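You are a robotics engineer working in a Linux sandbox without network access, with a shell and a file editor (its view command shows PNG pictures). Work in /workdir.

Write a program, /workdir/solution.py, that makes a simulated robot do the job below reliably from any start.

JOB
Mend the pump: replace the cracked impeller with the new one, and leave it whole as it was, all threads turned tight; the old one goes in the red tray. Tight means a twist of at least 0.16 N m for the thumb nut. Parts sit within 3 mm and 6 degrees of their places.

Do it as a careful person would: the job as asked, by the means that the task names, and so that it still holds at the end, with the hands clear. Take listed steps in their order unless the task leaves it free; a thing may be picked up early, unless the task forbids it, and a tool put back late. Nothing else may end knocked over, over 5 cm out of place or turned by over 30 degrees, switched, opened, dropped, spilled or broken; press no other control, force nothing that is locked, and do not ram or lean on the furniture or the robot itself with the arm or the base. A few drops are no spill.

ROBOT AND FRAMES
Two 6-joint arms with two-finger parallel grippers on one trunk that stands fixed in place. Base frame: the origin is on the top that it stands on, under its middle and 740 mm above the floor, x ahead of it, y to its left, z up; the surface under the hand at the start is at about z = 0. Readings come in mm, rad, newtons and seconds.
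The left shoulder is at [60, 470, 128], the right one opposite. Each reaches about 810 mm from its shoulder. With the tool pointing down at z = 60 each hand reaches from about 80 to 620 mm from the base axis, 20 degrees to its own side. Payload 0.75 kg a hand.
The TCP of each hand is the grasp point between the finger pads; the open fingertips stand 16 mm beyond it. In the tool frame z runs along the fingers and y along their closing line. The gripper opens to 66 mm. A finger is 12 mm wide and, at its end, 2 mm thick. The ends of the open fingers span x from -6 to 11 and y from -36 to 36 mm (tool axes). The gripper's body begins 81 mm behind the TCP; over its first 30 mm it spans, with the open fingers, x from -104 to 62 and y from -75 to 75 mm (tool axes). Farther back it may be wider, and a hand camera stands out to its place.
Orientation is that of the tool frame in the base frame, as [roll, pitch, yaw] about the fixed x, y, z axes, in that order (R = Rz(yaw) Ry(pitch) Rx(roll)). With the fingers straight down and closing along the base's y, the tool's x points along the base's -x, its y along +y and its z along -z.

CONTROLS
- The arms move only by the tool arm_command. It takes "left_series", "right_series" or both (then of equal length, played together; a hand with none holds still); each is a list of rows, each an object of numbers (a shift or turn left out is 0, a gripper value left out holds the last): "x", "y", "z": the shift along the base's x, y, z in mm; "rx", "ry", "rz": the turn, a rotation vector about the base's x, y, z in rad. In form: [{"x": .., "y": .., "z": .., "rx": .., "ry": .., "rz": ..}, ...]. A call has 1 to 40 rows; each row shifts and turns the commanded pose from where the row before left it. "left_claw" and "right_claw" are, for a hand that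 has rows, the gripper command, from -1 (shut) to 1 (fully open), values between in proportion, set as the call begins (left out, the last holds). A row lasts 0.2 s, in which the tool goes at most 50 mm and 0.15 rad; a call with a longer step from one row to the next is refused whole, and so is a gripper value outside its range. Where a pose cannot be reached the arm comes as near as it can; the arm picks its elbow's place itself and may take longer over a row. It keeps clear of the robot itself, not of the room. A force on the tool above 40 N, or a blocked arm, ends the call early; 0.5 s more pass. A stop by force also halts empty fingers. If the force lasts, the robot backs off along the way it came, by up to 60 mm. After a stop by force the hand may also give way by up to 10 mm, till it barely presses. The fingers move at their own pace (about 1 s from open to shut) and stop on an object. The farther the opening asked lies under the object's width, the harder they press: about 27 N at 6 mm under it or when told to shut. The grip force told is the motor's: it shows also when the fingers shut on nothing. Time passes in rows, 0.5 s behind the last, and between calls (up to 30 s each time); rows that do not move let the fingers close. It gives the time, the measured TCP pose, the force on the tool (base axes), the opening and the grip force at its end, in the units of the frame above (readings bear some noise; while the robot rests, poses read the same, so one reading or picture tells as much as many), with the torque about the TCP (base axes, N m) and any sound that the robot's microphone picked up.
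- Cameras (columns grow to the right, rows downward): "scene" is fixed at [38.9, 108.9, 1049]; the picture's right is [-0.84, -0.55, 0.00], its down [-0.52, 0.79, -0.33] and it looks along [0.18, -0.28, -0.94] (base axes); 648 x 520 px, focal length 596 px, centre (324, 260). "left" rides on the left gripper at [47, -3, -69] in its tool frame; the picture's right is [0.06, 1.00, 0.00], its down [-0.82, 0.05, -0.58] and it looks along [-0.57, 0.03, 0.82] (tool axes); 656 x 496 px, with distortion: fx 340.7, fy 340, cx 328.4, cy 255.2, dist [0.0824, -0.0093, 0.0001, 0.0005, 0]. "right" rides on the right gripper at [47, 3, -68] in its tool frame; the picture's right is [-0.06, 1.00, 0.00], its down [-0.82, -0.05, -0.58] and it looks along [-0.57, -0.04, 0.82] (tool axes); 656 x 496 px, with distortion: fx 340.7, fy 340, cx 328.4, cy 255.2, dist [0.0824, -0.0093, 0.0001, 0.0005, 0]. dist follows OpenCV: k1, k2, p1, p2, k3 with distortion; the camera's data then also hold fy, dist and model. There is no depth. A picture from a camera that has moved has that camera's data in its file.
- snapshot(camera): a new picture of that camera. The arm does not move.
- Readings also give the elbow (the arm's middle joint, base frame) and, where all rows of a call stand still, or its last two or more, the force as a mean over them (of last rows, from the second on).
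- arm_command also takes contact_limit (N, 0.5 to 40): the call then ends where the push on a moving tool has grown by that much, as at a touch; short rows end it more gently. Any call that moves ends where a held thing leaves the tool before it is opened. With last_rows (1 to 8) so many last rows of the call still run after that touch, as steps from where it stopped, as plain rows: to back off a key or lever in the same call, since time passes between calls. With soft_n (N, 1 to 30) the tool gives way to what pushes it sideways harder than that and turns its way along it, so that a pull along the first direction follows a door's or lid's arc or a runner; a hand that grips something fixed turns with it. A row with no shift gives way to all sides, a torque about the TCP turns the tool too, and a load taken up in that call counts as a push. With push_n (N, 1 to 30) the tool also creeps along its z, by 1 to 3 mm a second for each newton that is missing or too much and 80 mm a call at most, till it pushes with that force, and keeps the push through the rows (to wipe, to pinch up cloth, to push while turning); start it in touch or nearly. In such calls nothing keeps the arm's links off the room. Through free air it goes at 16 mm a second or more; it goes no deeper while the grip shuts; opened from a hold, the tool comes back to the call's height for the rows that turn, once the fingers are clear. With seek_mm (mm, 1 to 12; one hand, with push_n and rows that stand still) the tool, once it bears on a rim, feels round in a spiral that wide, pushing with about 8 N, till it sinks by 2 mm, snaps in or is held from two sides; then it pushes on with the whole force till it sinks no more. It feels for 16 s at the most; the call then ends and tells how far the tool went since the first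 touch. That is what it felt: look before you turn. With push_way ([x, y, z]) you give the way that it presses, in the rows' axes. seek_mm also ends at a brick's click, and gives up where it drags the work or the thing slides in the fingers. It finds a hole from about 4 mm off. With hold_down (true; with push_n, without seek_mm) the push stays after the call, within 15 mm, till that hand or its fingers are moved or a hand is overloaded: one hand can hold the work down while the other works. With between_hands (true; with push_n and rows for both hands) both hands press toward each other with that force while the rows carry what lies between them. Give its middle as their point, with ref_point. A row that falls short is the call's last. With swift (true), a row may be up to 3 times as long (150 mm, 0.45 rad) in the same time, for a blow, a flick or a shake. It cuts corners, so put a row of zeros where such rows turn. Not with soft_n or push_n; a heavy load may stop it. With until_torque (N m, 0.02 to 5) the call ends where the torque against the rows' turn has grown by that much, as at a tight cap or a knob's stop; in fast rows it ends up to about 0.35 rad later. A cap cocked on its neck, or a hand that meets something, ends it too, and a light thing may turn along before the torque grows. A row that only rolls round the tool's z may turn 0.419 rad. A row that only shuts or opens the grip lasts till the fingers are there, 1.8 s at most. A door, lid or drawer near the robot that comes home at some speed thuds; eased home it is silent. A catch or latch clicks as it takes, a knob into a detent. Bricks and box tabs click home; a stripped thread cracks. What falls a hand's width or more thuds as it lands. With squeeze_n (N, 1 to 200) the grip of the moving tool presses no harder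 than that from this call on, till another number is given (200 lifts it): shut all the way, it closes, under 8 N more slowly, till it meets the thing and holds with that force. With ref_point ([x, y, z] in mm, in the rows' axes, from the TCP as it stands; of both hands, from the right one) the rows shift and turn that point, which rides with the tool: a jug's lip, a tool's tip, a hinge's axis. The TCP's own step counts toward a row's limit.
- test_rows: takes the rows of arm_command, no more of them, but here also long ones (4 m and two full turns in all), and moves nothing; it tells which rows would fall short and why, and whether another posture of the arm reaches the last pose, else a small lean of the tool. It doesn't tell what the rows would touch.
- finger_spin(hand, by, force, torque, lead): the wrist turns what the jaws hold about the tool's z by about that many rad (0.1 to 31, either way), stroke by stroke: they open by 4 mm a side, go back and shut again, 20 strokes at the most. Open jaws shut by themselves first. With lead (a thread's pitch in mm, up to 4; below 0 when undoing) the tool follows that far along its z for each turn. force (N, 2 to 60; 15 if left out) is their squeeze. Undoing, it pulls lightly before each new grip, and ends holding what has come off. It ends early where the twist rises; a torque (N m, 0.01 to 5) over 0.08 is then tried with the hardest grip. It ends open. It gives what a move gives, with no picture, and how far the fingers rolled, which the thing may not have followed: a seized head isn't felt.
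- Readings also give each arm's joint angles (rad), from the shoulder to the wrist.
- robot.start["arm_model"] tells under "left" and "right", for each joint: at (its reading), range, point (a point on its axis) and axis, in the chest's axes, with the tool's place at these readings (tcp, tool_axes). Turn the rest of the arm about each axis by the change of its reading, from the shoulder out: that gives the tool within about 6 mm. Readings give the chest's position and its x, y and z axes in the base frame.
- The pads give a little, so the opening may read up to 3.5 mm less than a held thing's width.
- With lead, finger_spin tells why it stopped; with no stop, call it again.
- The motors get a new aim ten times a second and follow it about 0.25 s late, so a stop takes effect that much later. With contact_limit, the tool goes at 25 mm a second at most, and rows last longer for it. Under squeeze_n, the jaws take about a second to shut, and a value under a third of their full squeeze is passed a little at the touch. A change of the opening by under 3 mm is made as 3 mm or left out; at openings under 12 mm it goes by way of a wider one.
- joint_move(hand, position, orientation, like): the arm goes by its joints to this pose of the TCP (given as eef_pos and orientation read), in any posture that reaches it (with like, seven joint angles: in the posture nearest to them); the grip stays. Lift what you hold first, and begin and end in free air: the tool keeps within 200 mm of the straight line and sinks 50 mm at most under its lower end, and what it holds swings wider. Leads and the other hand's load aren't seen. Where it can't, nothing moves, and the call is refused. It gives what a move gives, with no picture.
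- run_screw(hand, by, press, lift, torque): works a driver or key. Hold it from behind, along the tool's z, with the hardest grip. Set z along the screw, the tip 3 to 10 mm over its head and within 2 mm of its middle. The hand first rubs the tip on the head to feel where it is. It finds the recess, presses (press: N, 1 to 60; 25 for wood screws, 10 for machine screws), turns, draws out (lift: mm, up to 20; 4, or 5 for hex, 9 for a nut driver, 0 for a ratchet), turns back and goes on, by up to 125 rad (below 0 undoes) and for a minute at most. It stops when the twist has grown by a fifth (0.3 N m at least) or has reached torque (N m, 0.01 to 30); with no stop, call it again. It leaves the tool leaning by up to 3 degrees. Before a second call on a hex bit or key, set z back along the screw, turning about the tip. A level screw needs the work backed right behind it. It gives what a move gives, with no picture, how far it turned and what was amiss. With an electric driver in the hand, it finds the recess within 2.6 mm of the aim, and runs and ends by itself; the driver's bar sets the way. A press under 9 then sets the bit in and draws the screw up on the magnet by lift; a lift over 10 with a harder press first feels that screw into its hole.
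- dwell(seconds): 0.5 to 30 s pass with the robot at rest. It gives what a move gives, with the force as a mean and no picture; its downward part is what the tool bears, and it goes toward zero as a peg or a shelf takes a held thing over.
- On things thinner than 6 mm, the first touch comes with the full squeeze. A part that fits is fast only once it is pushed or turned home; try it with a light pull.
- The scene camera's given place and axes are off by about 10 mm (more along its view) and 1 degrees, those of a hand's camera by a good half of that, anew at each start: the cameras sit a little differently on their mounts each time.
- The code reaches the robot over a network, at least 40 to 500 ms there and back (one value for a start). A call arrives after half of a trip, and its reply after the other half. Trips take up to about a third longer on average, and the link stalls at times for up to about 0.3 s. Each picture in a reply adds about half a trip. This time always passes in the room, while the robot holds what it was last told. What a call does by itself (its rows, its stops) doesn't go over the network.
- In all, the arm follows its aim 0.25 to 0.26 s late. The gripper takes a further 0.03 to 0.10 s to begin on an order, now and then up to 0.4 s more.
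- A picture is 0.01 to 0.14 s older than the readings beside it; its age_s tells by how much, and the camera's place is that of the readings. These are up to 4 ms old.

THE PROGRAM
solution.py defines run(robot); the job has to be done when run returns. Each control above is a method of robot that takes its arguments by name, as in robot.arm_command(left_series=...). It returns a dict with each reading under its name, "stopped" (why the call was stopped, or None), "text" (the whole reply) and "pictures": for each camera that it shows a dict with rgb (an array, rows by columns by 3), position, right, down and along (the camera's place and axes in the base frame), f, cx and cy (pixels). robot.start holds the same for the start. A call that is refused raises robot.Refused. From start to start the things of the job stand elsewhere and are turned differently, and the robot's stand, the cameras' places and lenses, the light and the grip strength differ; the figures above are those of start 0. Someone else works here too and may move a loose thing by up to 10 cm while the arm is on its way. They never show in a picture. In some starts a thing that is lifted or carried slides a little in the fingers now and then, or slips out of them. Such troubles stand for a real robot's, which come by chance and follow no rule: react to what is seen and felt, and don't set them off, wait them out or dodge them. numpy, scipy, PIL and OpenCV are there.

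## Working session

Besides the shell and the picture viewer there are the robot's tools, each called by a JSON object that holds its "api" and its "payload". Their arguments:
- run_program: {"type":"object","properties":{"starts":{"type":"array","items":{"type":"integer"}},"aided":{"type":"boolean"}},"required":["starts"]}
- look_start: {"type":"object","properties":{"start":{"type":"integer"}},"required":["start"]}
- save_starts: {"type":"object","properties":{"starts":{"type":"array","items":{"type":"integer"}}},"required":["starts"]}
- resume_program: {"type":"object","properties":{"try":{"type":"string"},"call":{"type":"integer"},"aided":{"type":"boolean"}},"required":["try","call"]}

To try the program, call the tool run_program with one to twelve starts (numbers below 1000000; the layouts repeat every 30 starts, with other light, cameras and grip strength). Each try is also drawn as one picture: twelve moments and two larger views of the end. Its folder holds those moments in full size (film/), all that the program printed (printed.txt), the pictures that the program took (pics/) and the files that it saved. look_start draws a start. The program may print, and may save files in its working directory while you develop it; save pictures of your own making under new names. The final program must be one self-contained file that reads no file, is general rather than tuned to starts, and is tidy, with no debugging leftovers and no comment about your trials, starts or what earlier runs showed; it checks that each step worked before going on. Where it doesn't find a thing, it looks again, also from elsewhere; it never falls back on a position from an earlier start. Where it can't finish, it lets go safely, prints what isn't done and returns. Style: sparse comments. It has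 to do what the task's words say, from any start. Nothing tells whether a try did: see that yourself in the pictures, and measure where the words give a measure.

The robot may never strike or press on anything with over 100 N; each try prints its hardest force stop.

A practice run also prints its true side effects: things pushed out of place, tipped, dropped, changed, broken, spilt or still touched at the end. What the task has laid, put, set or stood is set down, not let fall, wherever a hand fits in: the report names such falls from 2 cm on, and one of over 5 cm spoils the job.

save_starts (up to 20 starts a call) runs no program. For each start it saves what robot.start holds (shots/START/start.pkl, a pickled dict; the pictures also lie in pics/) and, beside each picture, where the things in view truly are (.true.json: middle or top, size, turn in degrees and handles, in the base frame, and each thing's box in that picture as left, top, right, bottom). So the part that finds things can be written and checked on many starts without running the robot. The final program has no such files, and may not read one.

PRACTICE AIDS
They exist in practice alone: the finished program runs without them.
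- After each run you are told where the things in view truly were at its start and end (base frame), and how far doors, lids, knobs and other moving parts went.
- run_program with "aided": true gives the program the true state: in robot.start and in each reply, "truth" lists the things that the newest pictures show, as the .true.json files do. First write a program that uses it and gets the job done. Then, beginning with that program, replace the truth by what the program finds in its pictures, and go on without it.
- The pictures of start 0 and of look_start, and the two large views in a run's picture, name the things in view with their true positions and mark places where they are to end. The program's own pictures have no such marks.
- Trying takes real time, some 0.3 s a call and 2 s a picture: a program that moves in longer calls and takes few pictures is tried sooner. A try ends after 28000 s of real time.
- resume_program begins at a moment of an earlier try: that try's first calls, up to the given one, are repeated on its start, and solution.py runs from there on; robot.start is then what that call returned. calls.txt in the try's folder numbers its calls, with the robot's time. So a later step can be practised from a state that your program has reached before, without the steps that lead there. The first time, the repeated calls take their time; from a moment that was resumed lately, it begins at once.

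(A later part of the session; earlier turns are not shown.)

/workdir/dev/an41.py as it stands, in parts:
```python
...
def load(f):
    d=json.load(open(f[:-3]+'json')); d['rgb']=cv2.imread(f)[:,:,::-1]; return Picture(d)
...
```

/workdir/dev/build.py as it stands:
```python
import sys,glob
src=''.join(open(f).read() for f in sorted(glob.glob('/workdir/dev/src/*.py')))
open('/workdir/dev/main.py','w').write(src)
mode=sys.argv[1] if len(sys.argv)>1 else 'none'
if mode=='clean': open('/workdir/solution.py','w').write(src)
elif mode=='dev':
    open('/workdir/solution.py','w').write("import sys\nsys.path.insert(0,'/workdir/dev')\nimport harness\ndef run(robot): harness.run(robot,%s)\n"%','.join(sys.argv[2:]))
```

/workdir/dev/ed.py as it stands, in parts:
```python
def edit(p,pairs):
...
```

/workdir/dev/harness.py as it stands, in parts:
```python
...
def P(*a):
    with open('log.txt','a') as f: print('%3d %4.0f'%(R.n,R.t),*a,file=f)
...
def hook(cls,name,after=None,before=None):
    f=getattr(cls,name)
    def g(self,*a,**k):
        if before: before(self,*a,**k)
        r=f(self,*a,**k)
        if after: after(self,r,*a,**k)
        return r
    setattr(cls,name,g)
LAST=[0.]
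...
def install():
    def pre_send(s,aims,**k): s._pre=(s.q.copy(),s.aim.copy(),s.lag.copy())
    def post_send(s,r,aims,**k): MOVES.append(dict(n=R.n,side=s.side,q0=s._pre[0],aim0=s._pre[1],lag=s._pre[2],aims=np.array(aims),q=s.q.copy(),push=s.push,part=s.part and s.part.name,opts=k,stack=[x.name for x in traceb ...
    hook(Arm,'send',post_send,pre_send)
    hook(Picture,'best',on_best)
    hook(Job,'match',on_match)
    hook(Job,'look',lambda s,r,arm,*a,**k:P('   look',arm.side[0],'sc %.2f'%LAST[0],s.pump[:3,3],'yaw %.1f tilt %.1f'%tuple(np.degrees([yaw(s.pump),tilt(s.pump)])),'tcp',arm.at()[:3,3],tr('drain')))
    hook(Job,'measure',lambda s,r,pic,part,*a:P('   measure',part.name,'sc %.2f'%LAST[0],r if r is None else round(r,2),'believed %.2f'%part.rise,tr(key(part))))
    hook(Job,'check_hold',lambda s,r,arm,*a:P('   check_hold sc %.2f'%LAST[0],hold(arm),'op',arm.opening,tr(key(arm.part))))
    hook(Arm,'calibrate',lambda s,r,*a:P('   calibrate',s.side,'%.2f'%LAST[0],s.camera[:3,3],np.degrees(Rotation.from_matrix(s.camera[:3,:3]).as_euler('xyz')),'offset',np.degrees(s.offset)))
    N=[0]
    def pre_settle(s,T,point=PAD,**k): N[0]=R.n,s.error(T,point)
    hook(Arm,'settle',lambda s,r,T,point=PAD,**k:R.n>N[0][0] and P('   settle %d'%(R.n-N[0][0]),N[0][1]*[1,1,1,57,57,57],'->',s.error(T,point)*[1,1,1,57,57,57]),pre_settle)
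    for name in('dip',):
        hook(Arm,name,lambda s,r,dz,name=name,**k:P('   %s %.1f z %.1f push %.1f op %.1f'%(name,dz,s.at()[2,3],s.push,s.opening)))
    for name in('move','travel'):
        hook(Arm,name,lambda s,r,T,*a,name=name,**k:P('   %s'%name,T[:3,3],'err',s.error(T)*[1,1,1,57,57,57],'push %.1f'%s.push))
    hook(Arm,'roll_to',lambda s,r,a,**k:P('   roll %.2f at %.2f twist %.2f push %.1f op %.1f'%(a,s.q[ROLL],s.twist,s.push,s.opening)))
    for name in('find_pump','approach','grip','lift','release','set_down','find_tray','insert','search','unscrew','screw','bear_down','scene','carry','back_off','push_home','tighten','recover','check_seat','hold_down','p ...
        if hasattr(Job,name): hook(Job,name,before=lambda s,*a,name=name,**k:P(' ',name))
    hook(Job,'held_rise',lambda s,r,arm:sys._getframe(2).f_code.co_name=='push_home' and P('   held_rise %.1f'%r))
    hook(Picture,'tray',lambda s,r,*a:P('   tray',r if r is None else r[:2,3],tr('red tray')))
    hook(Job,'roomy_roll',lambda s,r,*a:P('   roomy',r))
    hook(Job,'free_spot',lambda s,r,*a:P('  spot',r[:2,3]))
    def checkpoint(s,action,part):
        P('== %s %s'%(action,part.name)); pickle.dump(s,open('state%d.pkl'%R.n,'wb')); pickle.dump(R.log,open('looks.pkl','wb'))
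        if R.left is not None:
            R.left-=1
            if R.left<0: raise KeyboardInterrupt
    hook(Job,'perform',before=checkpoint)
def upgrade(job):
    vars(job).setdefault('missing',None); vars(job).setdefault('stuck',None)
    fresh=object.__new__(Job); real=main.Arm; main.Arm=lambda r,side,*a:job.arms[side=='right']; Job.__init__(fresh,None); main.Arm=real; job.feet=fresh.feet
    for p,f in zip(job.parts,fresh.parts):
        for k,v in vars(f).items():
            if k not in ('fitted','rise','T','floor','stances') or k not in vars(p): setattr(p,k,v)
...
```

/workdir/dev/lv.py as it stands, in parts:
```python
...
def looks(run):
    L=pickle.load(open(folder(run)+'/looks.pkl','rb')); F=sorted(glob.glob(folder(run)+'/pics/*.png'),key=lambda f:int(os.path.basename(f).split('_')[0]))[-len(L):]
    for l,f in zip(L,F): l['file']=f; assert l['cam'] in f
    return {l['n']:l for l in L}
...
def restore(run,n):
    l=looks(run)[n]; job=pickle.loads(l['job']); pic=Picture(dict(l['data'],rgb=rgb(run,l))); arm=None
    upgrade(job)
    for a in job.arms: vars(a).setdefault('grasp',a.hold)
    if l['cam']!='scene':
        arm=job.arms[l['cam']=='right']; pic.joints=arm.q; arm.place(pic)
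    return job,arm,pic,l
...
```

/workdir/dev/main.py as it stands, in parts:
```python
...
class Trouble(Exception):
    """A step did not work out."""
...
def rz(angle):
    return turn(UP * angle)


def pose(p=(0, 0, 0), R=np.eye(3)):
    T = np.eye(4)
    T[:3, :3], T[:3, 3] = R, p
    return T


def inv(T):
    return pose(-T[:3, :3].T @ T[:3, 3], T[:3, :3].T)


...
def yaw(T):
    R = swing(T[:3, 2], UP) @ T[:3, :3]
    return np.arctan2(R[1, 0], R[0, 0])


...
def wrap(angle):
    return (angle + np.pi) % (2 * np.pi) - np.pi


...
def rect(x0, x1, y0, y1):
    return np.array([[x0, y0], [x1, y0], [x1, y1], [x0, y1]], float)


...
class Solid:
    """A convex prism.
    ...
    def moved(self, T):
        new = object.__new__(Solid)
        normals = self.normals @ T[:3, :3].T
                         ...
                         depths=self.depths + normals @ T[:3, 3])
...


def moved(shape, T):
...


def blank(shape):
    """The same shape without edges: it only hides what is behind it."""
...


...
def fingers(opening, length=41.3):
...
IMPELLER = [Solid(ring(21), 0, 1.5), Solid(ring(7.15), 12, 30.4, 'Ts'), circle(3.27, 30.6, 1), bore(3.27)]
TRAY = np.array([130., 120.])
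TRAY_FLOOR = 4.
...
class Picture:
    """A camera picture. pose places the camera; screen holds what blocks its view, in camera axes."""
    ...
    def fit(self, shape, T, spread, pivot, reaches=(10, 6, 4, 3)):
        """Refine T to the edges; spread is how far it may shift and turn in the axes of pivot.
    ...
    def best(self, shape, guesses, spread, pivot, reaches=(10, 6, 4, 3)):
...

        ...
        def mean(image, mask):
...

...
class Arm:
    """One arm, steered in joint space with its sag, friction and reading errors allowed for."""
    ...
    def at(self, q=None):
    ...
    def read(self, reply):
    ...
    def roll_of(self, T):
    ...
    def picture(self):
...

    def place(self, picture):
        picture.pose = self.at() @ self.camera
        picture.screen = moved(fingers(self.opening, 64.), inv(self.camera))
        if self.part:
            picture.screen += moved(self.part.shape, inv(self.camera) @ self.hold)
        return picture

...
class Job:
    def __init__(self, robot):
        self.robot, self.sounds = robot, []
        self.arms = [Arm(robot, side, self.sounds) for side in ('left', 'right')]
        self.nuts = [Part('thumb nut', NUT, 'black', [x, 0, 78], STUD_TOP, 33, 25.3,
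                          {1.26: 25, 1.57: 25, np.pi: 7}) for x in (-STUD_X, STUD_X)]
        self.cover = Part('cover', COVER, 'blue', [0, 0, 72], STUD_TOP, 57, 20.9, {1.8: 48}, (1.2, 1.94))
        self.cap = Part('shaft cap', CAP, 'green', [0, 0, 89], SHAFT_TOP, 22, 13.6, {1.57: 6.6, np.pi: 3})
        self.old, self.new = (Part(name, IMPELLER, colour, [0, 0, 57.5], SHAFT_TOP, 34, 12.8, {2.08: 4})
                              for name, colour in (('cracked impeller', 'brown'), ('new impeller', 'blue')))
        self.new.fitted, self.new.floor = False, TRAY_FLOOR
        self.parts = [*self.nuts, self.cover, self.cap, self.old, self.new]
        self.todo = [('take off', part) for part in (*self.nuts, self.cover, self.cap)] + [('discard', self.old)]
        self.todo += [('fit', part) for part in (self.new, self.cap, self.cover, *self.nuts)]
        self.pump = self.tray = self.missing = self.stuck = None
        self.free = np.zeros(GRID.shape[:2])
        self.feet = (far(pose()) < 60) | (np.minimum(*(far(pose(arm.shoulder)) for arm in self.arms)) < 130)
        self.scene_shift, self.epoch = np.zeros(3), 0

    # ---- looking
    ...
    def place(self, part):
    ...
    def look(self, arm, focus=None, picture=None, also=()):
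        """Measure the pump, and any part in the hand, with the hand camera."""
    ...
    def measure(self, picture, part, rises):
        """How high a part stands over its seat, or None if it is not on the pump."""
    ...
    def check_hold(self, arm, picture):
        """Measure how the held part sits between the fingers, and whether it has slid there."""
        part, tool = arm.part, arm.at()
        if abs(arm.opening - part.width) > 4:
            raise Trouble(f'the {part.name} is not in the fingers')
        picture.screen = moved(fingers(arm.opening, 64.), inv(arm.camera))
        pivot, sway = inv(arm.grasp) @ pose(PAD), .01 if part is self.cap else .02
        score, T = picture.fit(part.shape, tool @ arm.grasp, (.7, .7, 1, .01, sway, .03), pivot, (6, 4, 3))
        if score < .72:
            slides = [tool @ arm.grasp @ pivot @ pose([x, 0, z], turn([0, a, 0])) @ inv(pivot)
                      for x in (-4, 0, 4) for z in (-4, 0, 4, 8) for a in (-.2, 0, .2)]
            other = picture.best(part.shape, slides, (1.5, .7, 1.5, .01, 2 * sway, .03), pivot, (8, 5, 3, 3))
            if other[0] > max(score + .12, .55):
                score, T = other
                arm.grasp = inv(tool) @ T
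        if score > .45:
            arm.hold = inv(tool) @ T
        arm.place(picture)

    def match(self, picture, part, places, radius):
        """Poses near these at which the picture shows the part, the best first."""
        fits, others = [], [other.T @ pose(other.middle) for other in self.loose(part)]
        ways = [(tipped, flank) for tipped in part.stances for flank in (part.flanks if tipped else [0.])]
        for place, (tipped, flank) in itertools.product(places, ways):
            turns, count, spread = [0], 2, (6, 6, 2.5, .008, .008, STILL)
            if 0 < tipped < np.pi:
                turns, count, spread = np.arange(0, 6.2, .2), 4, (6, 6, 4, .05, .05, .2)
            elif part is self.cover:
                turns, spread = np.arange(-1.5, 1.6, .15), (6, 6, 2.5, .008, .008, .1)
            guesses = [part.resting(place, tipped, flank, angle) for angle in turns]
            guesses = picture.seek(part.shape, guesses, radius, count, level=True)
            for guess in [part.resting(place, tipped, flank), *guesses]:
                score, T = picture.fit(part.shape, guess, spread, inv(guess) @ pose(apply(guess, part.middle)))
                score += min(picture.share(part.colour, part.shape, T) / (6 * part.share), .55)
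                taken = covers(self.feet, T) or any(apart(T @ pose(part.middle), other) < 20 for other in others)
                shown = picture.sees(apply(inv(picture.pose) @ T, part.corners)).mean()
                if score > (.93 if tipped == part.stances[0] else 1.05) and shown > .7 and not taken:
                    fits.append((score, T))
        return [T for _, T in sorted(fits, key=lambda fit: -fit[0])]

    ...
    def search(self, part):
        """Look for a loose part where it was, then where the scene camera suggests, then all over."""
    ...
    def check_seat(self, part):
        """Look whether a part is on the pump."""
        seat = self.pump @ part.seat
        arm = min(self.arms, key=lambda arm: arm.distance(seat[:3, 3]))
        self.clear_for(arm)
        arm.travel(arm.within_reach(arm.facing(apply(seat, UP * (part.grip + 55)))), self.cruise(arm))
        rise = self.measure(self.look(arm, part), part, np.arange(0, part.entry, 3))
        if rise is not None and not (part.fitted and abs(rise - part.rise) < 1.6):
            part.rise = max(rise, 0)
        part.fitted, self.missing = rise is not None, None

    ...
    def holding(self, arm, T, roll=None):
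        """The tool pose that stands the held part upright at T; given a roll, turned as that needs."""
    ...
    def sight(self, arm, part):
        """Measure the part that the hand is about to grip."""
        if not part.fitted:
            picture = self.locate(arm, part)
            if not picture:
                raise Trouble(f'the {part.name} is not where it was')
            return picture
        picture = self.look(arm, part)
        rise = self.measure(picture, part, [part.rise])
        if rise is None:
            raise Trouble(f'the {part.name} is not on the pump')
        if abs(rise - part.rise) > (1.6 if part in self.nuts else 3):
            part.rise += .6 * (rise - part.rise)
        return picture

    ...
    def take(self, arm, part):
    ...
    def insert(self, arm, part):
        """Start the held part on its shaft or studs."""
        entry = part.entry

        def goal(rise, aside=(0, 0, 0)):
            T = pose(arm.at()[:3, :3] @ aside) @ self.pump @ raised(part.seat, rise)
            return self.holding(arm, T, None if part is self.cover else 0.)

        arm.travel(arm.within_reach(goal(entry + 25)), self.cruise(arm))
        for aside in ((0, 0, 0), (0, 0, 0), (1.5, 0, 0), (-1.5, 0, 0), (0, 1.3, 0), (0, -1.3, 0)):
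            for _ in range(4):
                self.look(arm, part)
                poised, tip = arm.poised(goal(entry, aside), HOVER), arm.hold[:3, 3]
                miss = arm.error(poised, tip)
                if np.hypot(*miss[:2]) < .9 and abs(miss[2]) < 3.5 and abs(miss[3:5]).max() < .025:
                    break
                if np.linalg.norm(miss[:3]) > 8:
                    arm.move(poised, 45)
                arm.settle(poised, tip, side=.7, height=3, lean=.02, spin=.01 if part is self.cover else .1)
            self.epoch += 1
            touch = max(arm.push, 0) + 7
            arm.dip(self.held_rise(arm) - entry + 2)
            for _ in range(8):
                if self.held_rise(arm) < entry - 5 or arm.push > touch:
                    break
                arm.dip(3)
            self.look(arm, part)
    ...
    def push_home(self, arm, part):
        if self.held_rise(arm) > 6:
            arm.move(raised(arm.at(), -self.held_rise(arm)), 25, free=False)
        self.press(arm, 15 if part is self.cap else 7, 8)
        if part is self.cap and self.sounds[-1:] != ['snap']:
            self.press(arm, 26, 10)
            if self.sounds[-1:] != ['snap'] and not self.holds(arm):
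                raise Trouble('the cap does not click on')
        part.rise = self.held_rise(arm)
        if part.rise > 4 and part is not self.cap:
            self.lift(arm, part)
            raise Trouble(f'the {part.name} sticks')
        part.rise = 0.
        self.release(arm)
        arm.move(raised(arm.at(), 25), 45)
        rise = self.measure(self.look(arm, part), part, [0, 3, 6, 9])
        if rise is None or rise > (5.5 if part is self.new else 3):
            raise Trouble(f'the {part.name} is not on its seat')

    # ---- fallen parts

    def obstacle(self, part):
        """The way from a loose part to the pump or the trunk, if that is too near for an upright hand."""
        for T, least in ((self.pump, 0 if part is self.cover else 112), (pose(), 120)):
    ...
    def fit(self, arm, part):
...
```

View /workdir/dev/a.png

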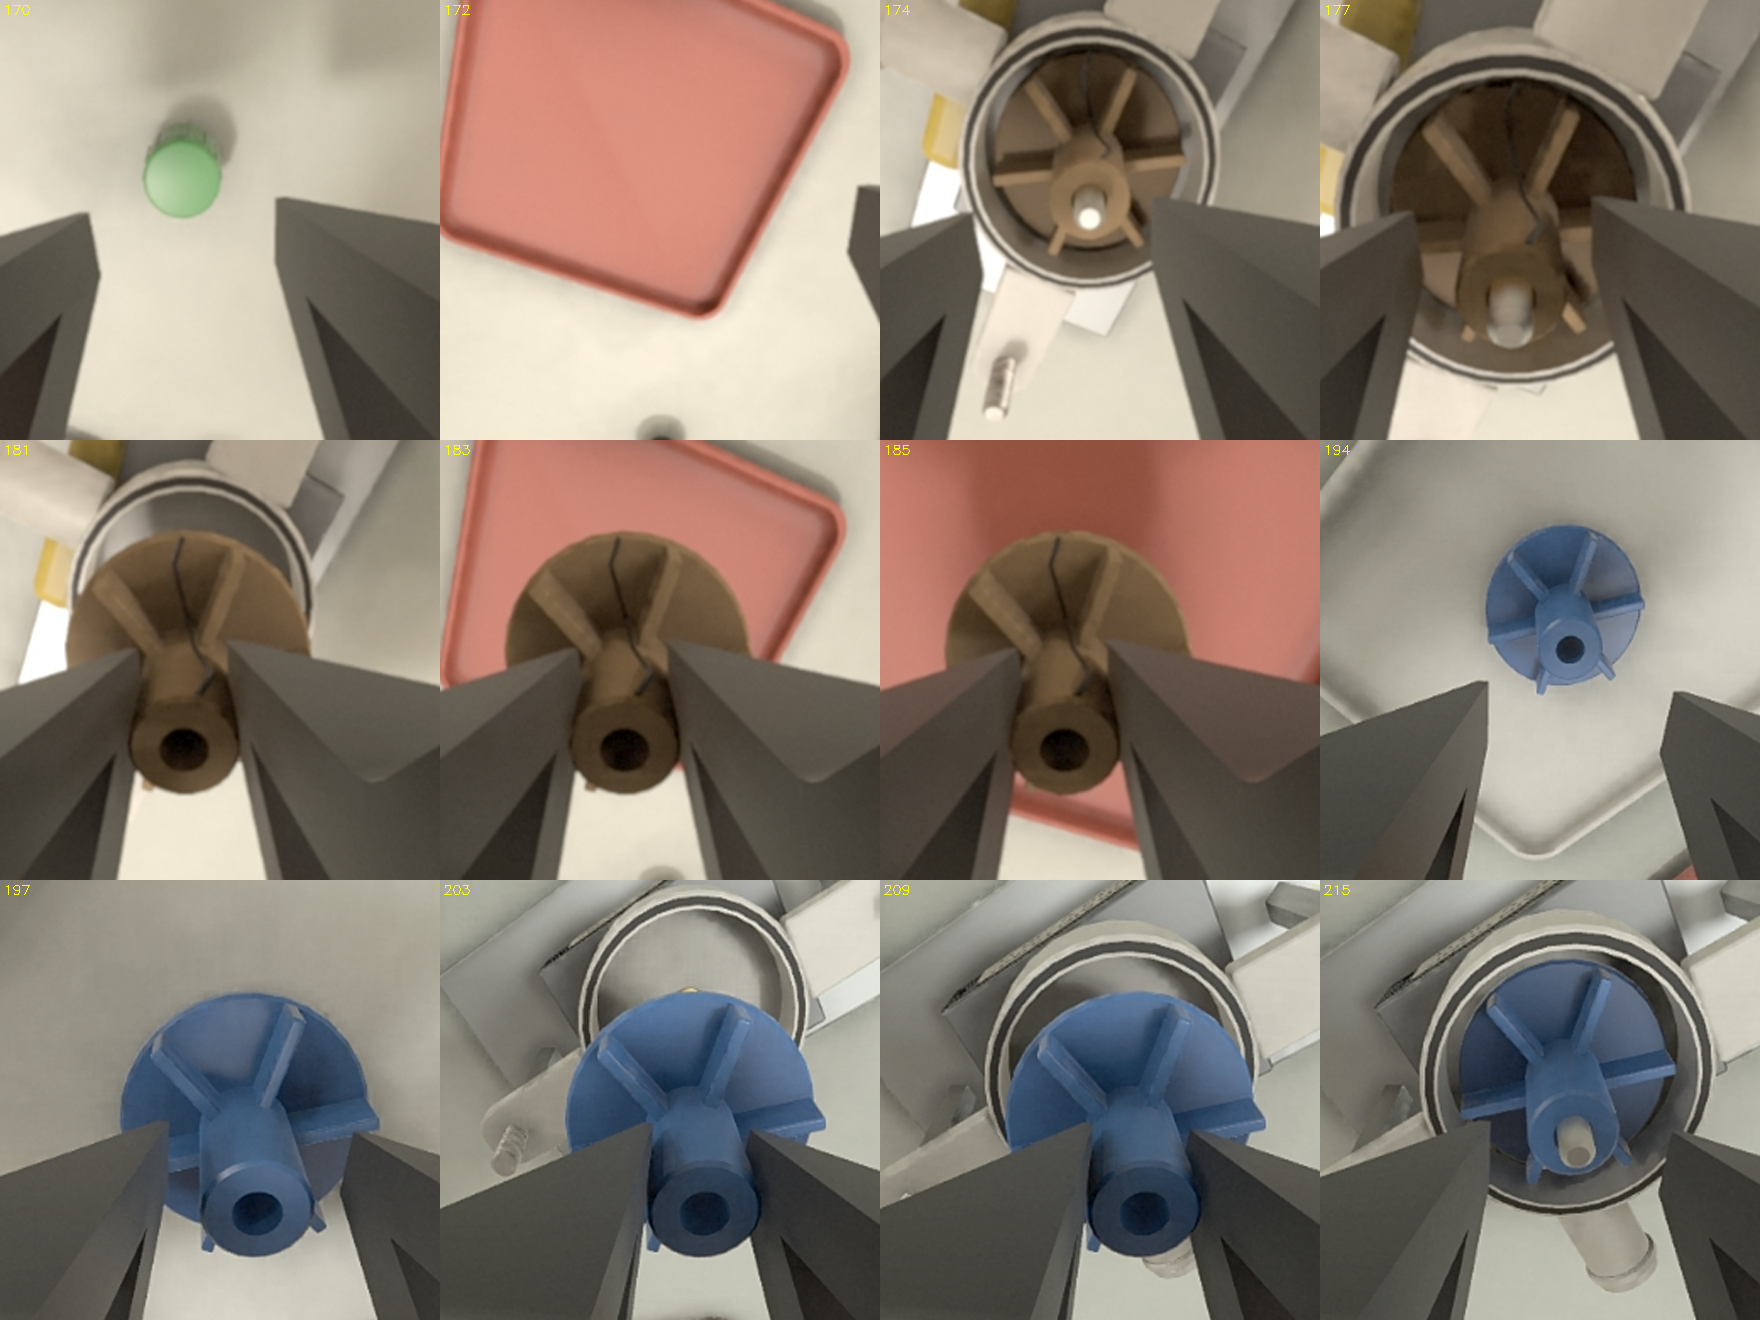

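```bash
cd /workdir/dev; cat an44.py; cat rec.py | head -40; python - <<'E'
import glob,re
# yaw of the old impeller against the pump's, before it is touched
for f in sorted(glob.glob('../runs/0[34]*/log.txt')):
    L=open(f).read().split('== discard')
    if len(L)<2: continue
    a=re.search(r'drain_p\[[^\]]*\]/(-?\d+)',L[1]); b=re.search(r'cracked\[[^\]]*\]/(-?\d+)',L[1])
    if a and b: print((int(b[1])-int(a[1])+180)%360-180,end=' ')
E
```

```text
from lv import *
import main
def upg(job):
    for a in job.arms: a.sights=[(0,a.q,pose())]*3; a.squeeze=20
Arm.learn=lambda *a:None
for d in sorted(glob.glob('/workdir/runs/0[3-6]*/looks.pkl')):
    run='%d.%s'%(int(d[14:17]),d.split('start')[1].split('/')[0])
    try: L=looks(run)
    except Exception as e: continue
    for n,l in L.items():
        st=l['stack']
        if 'unscrew' in st and 'sight' not in st and 'approach' not in st:
            out=[]
            for mode in (0,1):
                job,arm,pic,l=restore(run,n); upg(job)
                nut=min((p for p in job.nuts if p.fitted),key=lambda p:apart(job.place(p),arm.at()))
                if mode: pic.block(nut.shape,raised(job.place(nut),5))
                try:
                    r=job.measure(job.look(arm,nut,pic),nut,THREAD+np.array([6,3,0] if mode else [0,3,6])); out.append('%5s z%5.1f t%.1f'%(r and round(r,1),job.pump[2,3],57*tilt(job.pump)))
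                except Trouble as e: out.append(str(e))
            print(run,n,' | '.join(out),'<<<' if any(o.startswith('the') or o.startswith(' None') or float(o[:5])<8.5 for o in out) else '')
import pickle,numpy as np
class Rec:
    def __init__(s,robot):
        s.r=robot; s.start=robot.start; s.Refused=robot.Refused; s.n=0; s.truth=robot.start.get('truth'); s.t=0
    def __getattr__(s,k):
        f=getattr(s.r,k)
        def g(**kw):
            r=f(**kw); s.n+=1
            s.truth=r.get('truth',s.truth); s.t=r.get('time_s',s.t)
            if r.get('stopped') or 'sound' in r['text']: print('  [%d] %s stopped=%s'%(s.n,k,r.get('stopped')),[l for l in r['text'].split('\n') if 'sound' in l])
            return r
        return g
def extra(r):
    return [l for l in r['text'].split('\n') if not l.startswith(('left_','right_','chest','time_s'))]
-1 -1 0 0 0 0 0 0 0 0 0 0 0 0 1 0 0 0 0 0 0 0 
```

```bash
cd /workdir/dev; cat lv.py; python build.py none; cat > an45.py <<'E'
# collect pictures of the new impeller with estimated poses and true turns
from lv import *
import pickle
D=[]
for d in sorted(glob.glob('/workdir/runs/0[2-6]*/looks.pkl')):
    run='%d.%s'%(int(d[14:17]),d.split('start')[1].split('/')[0])
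    if int(d[14:17])<24: continue
    try: L=looks(run)
    except Exception as e: continue
    for n,l in L.items():
        st=l['stack']
        if 'fit' not in st: continue
        try: job,arm,pic,l=restore(run,n)
        except Exception as e: continue
        tr={t['name']:t for t in l['truth'] or [] if 'tilt' in t}
        if 'new impeller' not in tr or job.todo[0][1] is not job.new or arm is None: continue
        if arm.part is job.new: kind='held'; T=arm.at()@arm.hold
        elif job.new.fitted: kind='fitted'; T=job.place(job.new)
        elif job.new.T is not None: kind='loose'; T=job.new.T
        else: continue
        D.append((run,n,kind,st[-2:],'insert' in st,tr['new impeller']['yaw'],tr.get('drain pump',{}).get('yaw')))
pickle.dump(D,open('an45.pkl','wb')); print(len(D)); 
from collections import Counter
print(Counter((d[2],d[4]) for d in D), len({d[0] for d in D}))
E
python an45.py
```

```text
import sys,pickle,glob;sys.path.insert(0,'/workdir/dev')
from harness import *
from sheet import sheet
def folder(run):
    a=str(run).split('.'); return glob.glob('/workdir/runs/%03d_start%s'%(int(a[0]),a[1] if len(a)>1 else '*'))[0]
import functools,os
@functools.cache
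def looks(run):
    L=pickle.load(open(folder(run)+'/looks.pkl','rb')); F=sorted(glob.glob(folder(run)+'/pics/*.png'),key=lambda f:int(os.path.basename(f).split('_')[0]))[-len(L):]
    for l,f in zip(L,F): l['file']=f; assert l['cam'] in f
    return {l['n']:l for l in L}
def rgb(run,l): return cv2.imread(l['file'])[:,:,::-1]
def restore(run,n):
    l=looks(run)[n]; job=pickle.loads(l['job']); pic=Picture(dict(l['data'],rgb=rgb(run,l))); arm=None
    upgrade(job)
    for a in job.arms: vars(a).setdefault('grasp',a.hold)
    if l['cam']!='scene':
        arm=job.arms[l['cam']=='right']; pic.joints=arm.q; arm.place(pic)
    return job,arm,pic,l
if __name__=='__main__':
    run=sys.argv[1]; L=looks(run)
    if len(sys.argv)==2: print([(n,l['stack'][-3]) for n,l in L.items()]); sys.exit()
    cols,scale=int(sys.argv[2]),float(sys.argv[3]); ns=[]
    for a in sys.argv[4:]:
        if '-' in a: lo,hi=map(int,a.split('-')); ns+=[n for n in L if lo<=n<=hi]
        else: ns.append(int(a))
    ims=[]
    for n in ns:
        im=cv2.resize(np.ascontiguousarray(rgb(run,L[n])[:,:,::-1]),None,fx=scale,fy=scale,interpolation=cv2.INTER_AREA if scale<1 else cv2.INTER_CUBIC)
        for (sc,uv),c in zip(L[n]['fits'],[(0,255,0),(255,0,255),(0,255,255),(0,0,255),(255,255,0)]*9):
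            for p in ((uv+.5)*scale-.5).round().astype(int): im[min(p[1],im.shape[0]-1),min(p[0],im.shape[1]-1)]=c
        ims.append(im)
    sheet(ims,'/workdir/dev/a.png',cols,1,['%d %s'%(n,' '.join('%.2f'%f[0] for f in L[n]['fits'])) for n in ns])
294
Counter({('held', True): 119, ('loose', False): 85, ('held', False): 45, ('fitted', False): 45}) 35
```

```bash
cd /workdir/dev; cat > an46.py <<'E'
from lv import *
import pickle,time
Arm.learn=lambda *a:None
D=pickle.load(open('an45.pkl','rb')); S=[]
for run,n,kind,st,ins,yi,yp in D:
    if yp is None or not (ins or kind=='fitted'): continue
    job,arm,pic,l=restore(run,n)
    for a in job.arms: a.sights=[(0,a.q,pose())]*3; vars(a).setdefault('squeeze',20)
    try: job.look(arm,job.new,pic)
    except Trouble: continue
    if kind=='held': T=arm.at()@arm.hold; pic.screen=moved(fingers(arm.opening,64.),inv(arm.camera))
    else: T=job.place(job.new)
    true=T@pose(R=rz(yaw(job.pump)+np.radians(yi-yp)-yaw(T)))
    S.append((run,n,kind,dict(l['data'],rgb=pic.rgb),pic.pose,pic.screen,T,true))
pickle.dump(S,open('an46.pkl','wb')); print(len(S))
E
python an46.py; cat > an47.py <<'E'
from lv import *
import pickle,time
S=pickle.load(open('an46.pkl','rb')); PS=[]
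for run,n,kind,data,po,sc,T,true in S:
    p=Picture(data); p.pose=po; p.screen=sc; PS.append((run,n,kind,p,T,true))
def vanes(R,w,h,e='T'): return [Solid(rect(-R,R,-w,w),1.5,h,e).moved(pose(R=rz(k*np.pi/3))) for k in range(3)]
if __name__=='__main__':
  for R,w,h in [(20.5,1,h) for h in (7,8,9,10,11,12)]+[(20.5,w,9.5) for w in (.7,.85,1.15,1.3)]+[(R,1,9.5) for R in (19.5,20,21)]:
    sh=blank(IMPELLER)+vanes(R,w,h)
    r=[p.fit(sh,true,(.1,.1,.1,.001,.001,.02),pose(),(3,2))[0] for run,n,kind,p,T,true in PS[::2]]
    print(R,w,h,'%.3f'%np.mean(r))
E
python an47.py
```

```text
164
20.5 1 7 0.377
20.5 1 8 0.348
20.5 1 9 0.394
20.5 1 10 0.491
20.5 1 11 0.710
20.5 1 12 0.629
20.5 0.7 9.5 0.367
20.5 0.85 9.5 0.383
20.5 1.15 9.5 0.452
20.5 1.3 9.5 0.416
19.5 1 9.5 0.380
20 1 9.5 0.386
21 1 9.5 0.410
```

```bash
cd /workdir/dev; cat > an48.py <<'E'
from an47 import *
for R,w,h in [(20.5,w,h) for h in (11,11.3,11.6) for w in (.9,1,1.15,1.3)]+[(R,1,11.3) for R in (20,21)]:
    sh=blank(IMPELLER)+vanes(R,w,h)
    print(R,w,h,'%.3f'%np.mean([p.fit(sh,true,(.1,.1,.1,.001,.001,.02),pose(),(3,2))[0] for run,n,kind,p,T,true in PS[::2]]))
sh=blank(IMPELLER)+vanes(20.5,1.1,11.3)
for spread,reaches in (((.3,.3,.3,.005,.005,.1),(6,4,3)),((.1,.1,.1,.001,.001,.1),(6,4,3)),((.5,.5,.5,.005,.005,.1),(8,4,3))):
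  for kind0 in('held','fitted'):
    E=[];t=time.time()
    for run,n,kind,p,T,true in PS:
        if kind!=kind0: continue
        sc,F=p.best(sh,[T@pose(R=rz(a)) for a in np.radians(np.arange(0,60,10))],spread,pose(),reaches)
        E.append((np.degrees(wrap(6*(yaw(F)-yaw(true)))/6),sc))
    E=np.array(E); print(spread,kind0,len(E),'mean %.1f sd %.1f max %.1f'%(E[:,0].mean(),E[:,0].std(),abs(E[:,0]).max()),'n>3:',(abs(E[:,0])>3).sum(),'scores %.2f %.2f'%(E[:,1].min(),np.median(E[:,1])),'%.2fs'%((time.time()-t)/len(E)))
E
python an48.py
```

```text
20.5 0.9 11 0.584
20.5 1 11 0.710
20.5 1.15 11 0.743
20.5 1.3 11 0.611
20.5 0.9 11.3 0.602
20.5 1 11.3 0.736
20.5 1.15 11.3 0.755
20.5 1.3 11.3 0.626
20.5 0.9 11.6 0.585
20.5 1 11.6 0.711
20.5 1.15 11.6 0.751
20.5 1.3 11.6 0.614
20 1 11.3 0.688
21 1 11.3 0.725
(0.3, 0.3, 0.3, 0.005, 0.005, 0.1) held 119 mean 0.1 sd 2.4 max 14.2 n>3: 9 scores 0.25 0.77 0.03s
(0.3, 0.3, 0.3, 0.005, 0.005, 0.1) fitted 45 mean -0.0 sd 1.3 max 3.9 n>3: 5 scores 0.44 0.90 0.03s
(0.1, 0.1, 0.1, 0.001, 0.001, 0.1) held 119 mean -0.3 sd 1.9 max 9.0 n>3: 9 scores 0.22 0.76 0.03s
(0.1, 0.1, 0.1, 0.001, 0.001, 0.1) fitted 45 mean -0.3 sd 1.3 max 4.4 n>3: 4 scores 0.39 0.85 0.03s
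(0.5, 0.5, 0.5, 0.005, 0.005, 0.1) held 119 mean 0.1 sd 1.0 max 7.7 n>3: 2 scores 0.32 0.79 0.03s
(0.5, 0.5, 0.5, 0.005, 0.005, 0.1) fitted 45 mean -0.0 sd 0.7 max 3.7 n>3: 1 scores 0.44 0.91 0.03s
```

```bash
cd /workdir/dev; cat > an49.py <<'E'
from an47 import *
V=vanes(20.6,1.1,11.3)
for name,sh,spread,reaches in (('blank',blank(IMPELLER)+V,(1,1,1,.01,.01,.1),(8,4,3)),('full',IMPELLER+V,(.5,.5,.5,.005,.005,.1),(8,4,3)),('full',IMPELLER+V,(1,1,1,.01,.01,.1),(8,4,3)),('full',IMPELLER+V,(1,1,1,.01,.01,.1),(10,6,4,3))):
  for kind0 in('held','fitted'):
    E=[];bad=[]
    for run,n,kind,p,T,true in PS:
        if kind!=kind0: continue
        sc,F=p.best(sh,[T@pose(R=rz(a)) for a in np.radians(np.arange(0,60,10))],spread,pose(),reaches)
        E.append((np.degrees(wrap(6*(yaw(F)-yaw(true)))/6),sc))
        if abs(E[-1][0])>2: bad.append('%s/%d %.1f (%.2f)'%(run,n,*E[-1]))
    E=np.array(E); print(name,spread,reaches,kind0,'mean %.1f sd %.1f max %.1f'%(E[:,0].mean(),E[:,0].std(),abs(E[:,0]).max()),'scores %.2f %.2f'%(E[:,1].min(),np.median(E[:,1])),bad)
E
python an49.py; sed -n 20,86p ../solution.py
```

```text
blank (1, 1, 1, 0.01, 0.01, 0.1) (8, 4, 3) held mean -0.0 sd 0.5 max 1.4 scores 0.49 0.82 []
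blank (1, 1, 1, 0.01, 0.01, 0.1) (8, 4, 3) fitted mean -0.1 sd 0.4 max 0.9 scores 0.79 0.91 []
full (0.5, 0.5, 0.5, 0.005, 0.005, 0.1) (8, 4, 3) held mean 0.2 sd 1.6 max 12.6 scores 0.66 0.87 ['31.106/195 12.6 (0.69)', '31.106/198 7.4 (0.69)', '31.106/202 8.0 (0.66)']
full (0.5, 0.5, 0.5, 0.005, 0.005, 0.1) (8, 4, 3) fitted mean -0.1 sd 0.4 max 1.0 scores 0.58 0.74 []
full (1, 1, 1, 0.01, 0.01, 0.1) (8, 4, 3) held mean 0.1 sd 1.3 max 7.8 scores 0.67 0.87 ['31.106/195 7.7 (0.70)', '31.106/198 7.4 (0.69)', '31.106/202 7.8 (0.67)']
full (1, 1, 1, 0.01, 0.01, 0.1) (8, 4, 3) fitted mean -0.0 sd 0.4 max 1.0 scores 0.61 0.77 []
full (1, 1, 1, 0.01, 0.01, 0.1) (10, 6, 4, 3) held mean -0.0 sd 0.4 max 0.9 scores 0.77 0.87 []
full (1, 1, 1, 0.01, 0.01, 0.1) (10, 6, 4, 3) fitted mean -0.0 sd 0.4 max 1.0 scores 0.64 0.77 []
# ---------------------------------------------------------------- geometry

UP = np.array([0., 0., 1.])
DOWN = np.diag([-1., 1., -1.])


def turn(vector):
    return Rotation.from_rotvec(vector).as_matrix()


def rz(angle):
    return turn(UP * angle)


def pose(p=(0, 0, 0), R=np.eye(3)):
    T = np.eye(4)
    T[:3, :3], T[:3, 3] = R, p
    return T


def inv(T):
    return pose(-T[:3, :3].T @ T[:3, 3], T[:3, :3].T)


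def apply(T, points):
    return np.asarray(points, float) @ T[:3, :3].T + T[:3, 3]


def raised(T, dz):
    return pose(UP * dz) @ T


def gap(A, B):
    return np.r_[A[:3, 3] - B[:3, 3], Rotation.from_matrix(A[:3, :3] @ B[:3, :3].T).as_rotvec()]


def apart(A, B):
    return np.hypot(*(A - B)[:2, 3])


def unit(v):
    return v / np.maximum(np.linalg.norm(v, axis=-1, keepdims=True), 1e-9)


def swing(a, b):
    """The least rotation that takes direction a to direction b."""
    axis = np.cross(a, b)
    return turn(unit(axis) * np.arctan2(np.linalg.norm(axis), np.dot(a, b)))


def tilt(T):
    return np.arccos(np.clip(T[2, 2], -1, 1))


def yaw(T):
    R = swing(T[:3, 2], UP) @ T[:3, :3]
    return np.arctan2(R[1, 0], R[0, 0])


def upright(T):
    return pose(T[:3, 3], rz(yaw(T)))


def wrap(angle):
    return (angle + np.pi) % (2 * np.pi) - np.pi
```

```bash
cd /workdir/dev; cat > /tmp/e.py <<'E'
from ed import edit
edit('a_geometry.py',[("TRAY = np.array","VANES = [Solid(rect(-20.6, 20.6, -1.1, 1.1), 1.5, 11.3, 'T').moved(pose(R=rz(k * np.pi / 3))) for k in range(3)]\nTRAY = np.array")])
edit('c_arm.py',[("""    def place(self, picture):
        picture.pose = self.at() @ self.camera
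        picture.screen = moved(fingers(self.opening, 64.), inv(self.camera))
        if self.part:
""","""    def place(self, picture, laden=True):
        picture.pose = self.at() @ self.camera
        picture.screen = moved(fingers(self.opening, 64.), inv(self.camera))
        if self.part and laden:
""")])
edit('d_job.py',[("        picture.screen = moved(fingers(arm.opening, 64.), inv(arm.camera))\n","        arm.place(picture, laden=False)\n"),
("""    def match(self, picture, part, places, radius):
""",'''    def vane_turn(self, arm, picture):
        """How far the new impeller's vanes are turned from the line of the studs, along which they belong."""
        T = arm.at() @ arm.hold if arm.part else self.place(self.new)
        guesses = [T @ pose(R=rz(a)) for a in np.radians(np.arange(0, 60, 10))]
        score, T = arm.place(picture, laden=False).best(blank(IMPELLER) + VANES, guesses, (1, 1, 1, .01, .01, .1), pose())
        return wrap(6 * (yaw(T) - yaw(self.pump))) / 6 if score > .45 else 0.

    def match(self, picture, part, places, radius):
'''),
("""        entry = part.entry

        def goal(rise""","""        entry, roll = part.entry, None if part is self.cover else 0.
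        spin = {self.cover: .01, self.new: .02}.get(part, .1)

        def goal(rise"""),
("            return self.holding(arm, T, None if part is self.cover else 0.)\n","            return self.holding(arm, T, roll)\n"),
("""                self.look(arm, part)
                poised, tip""","""                picture = self.look(arm, part)
                if part is self.new:
                    roll = arm.roll_of(arm.at()) - self.vane_turn(arm, picture)
                poised, tip"""),
("if np.hypot(*miss[:2]) < .9 and abs(miss[2]) < 3.5 and abs(miss[3:5]).max() < .025:","if np.hypot(*miss[:2]) < .9 and (abs(miss[2:]) < [3.5, .025, .025, spin + .025]).all():"),
("spin=.01 if part is self.cover else .1)","spin=spin)"),
("""        rise = self.measure(self.look(arm, part), part, [0, 3, 6, 9])
""","""        picture = self.look(arm, part)
        rise = self.measure(picture, part, [0, 3, 6, 9])
"""),
("""            raise Trouble(f'the {part.name} is not on its seat')
""","""            raise Trouble(f'the {part.name} is not on its seat')
        if part is self.new and not self.reseated and abs(self.vane_turn(arm, picture)) > .08:
            self.reseated = True
            self.take(arm, part)
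            raise Trouble('the vanes are not in line')
"""),
("        self.scene_shift, self.epoch = np.zeros(3), 0\n","        self.scene_shift, self.epoch, self.reseated = np.zeros(3), 0, False\n"),
])
edit('d_job.py',[("""        score, T = arm.place(picture, laden=False).best(blank(IMPELLER) + VANES, guesses, (1, 1, 1, .01, .01, .1), pose())
""","""        arm.place(picture, laden=False)
        score, T = picture.best(blank(IMPELLER) + VANES, guesses, (1, 1, 1, .01, .01, .1), pose())
""")])
E
PYTHONPATH=. python /tmp/e.py && python - <<'E'
s=open('harness.py').read()
if 'vane_turn' not in s:
    s=s.replace("    hook(Job,'roomy_roll'","    hook(Job,'vane_turn',lambda s,r,*a:P('   vanes %.1f sc %.2f'%(np.degrees(r),LAST[0]),tr('new','drain')))\n    hook(Job,'roomy_roll'")
    s=s.replace("vars(job).setdefault('stuck',None)","vars(job).setdefault('stuck',None); vars(job).setdefault('reseated',False)")
    open('harness.py','w').write(s)
E
python build.py dev; diff -r src src_065 | grep -c '^[<>]'; awk 'length>120' main.py
```

```text
37
```

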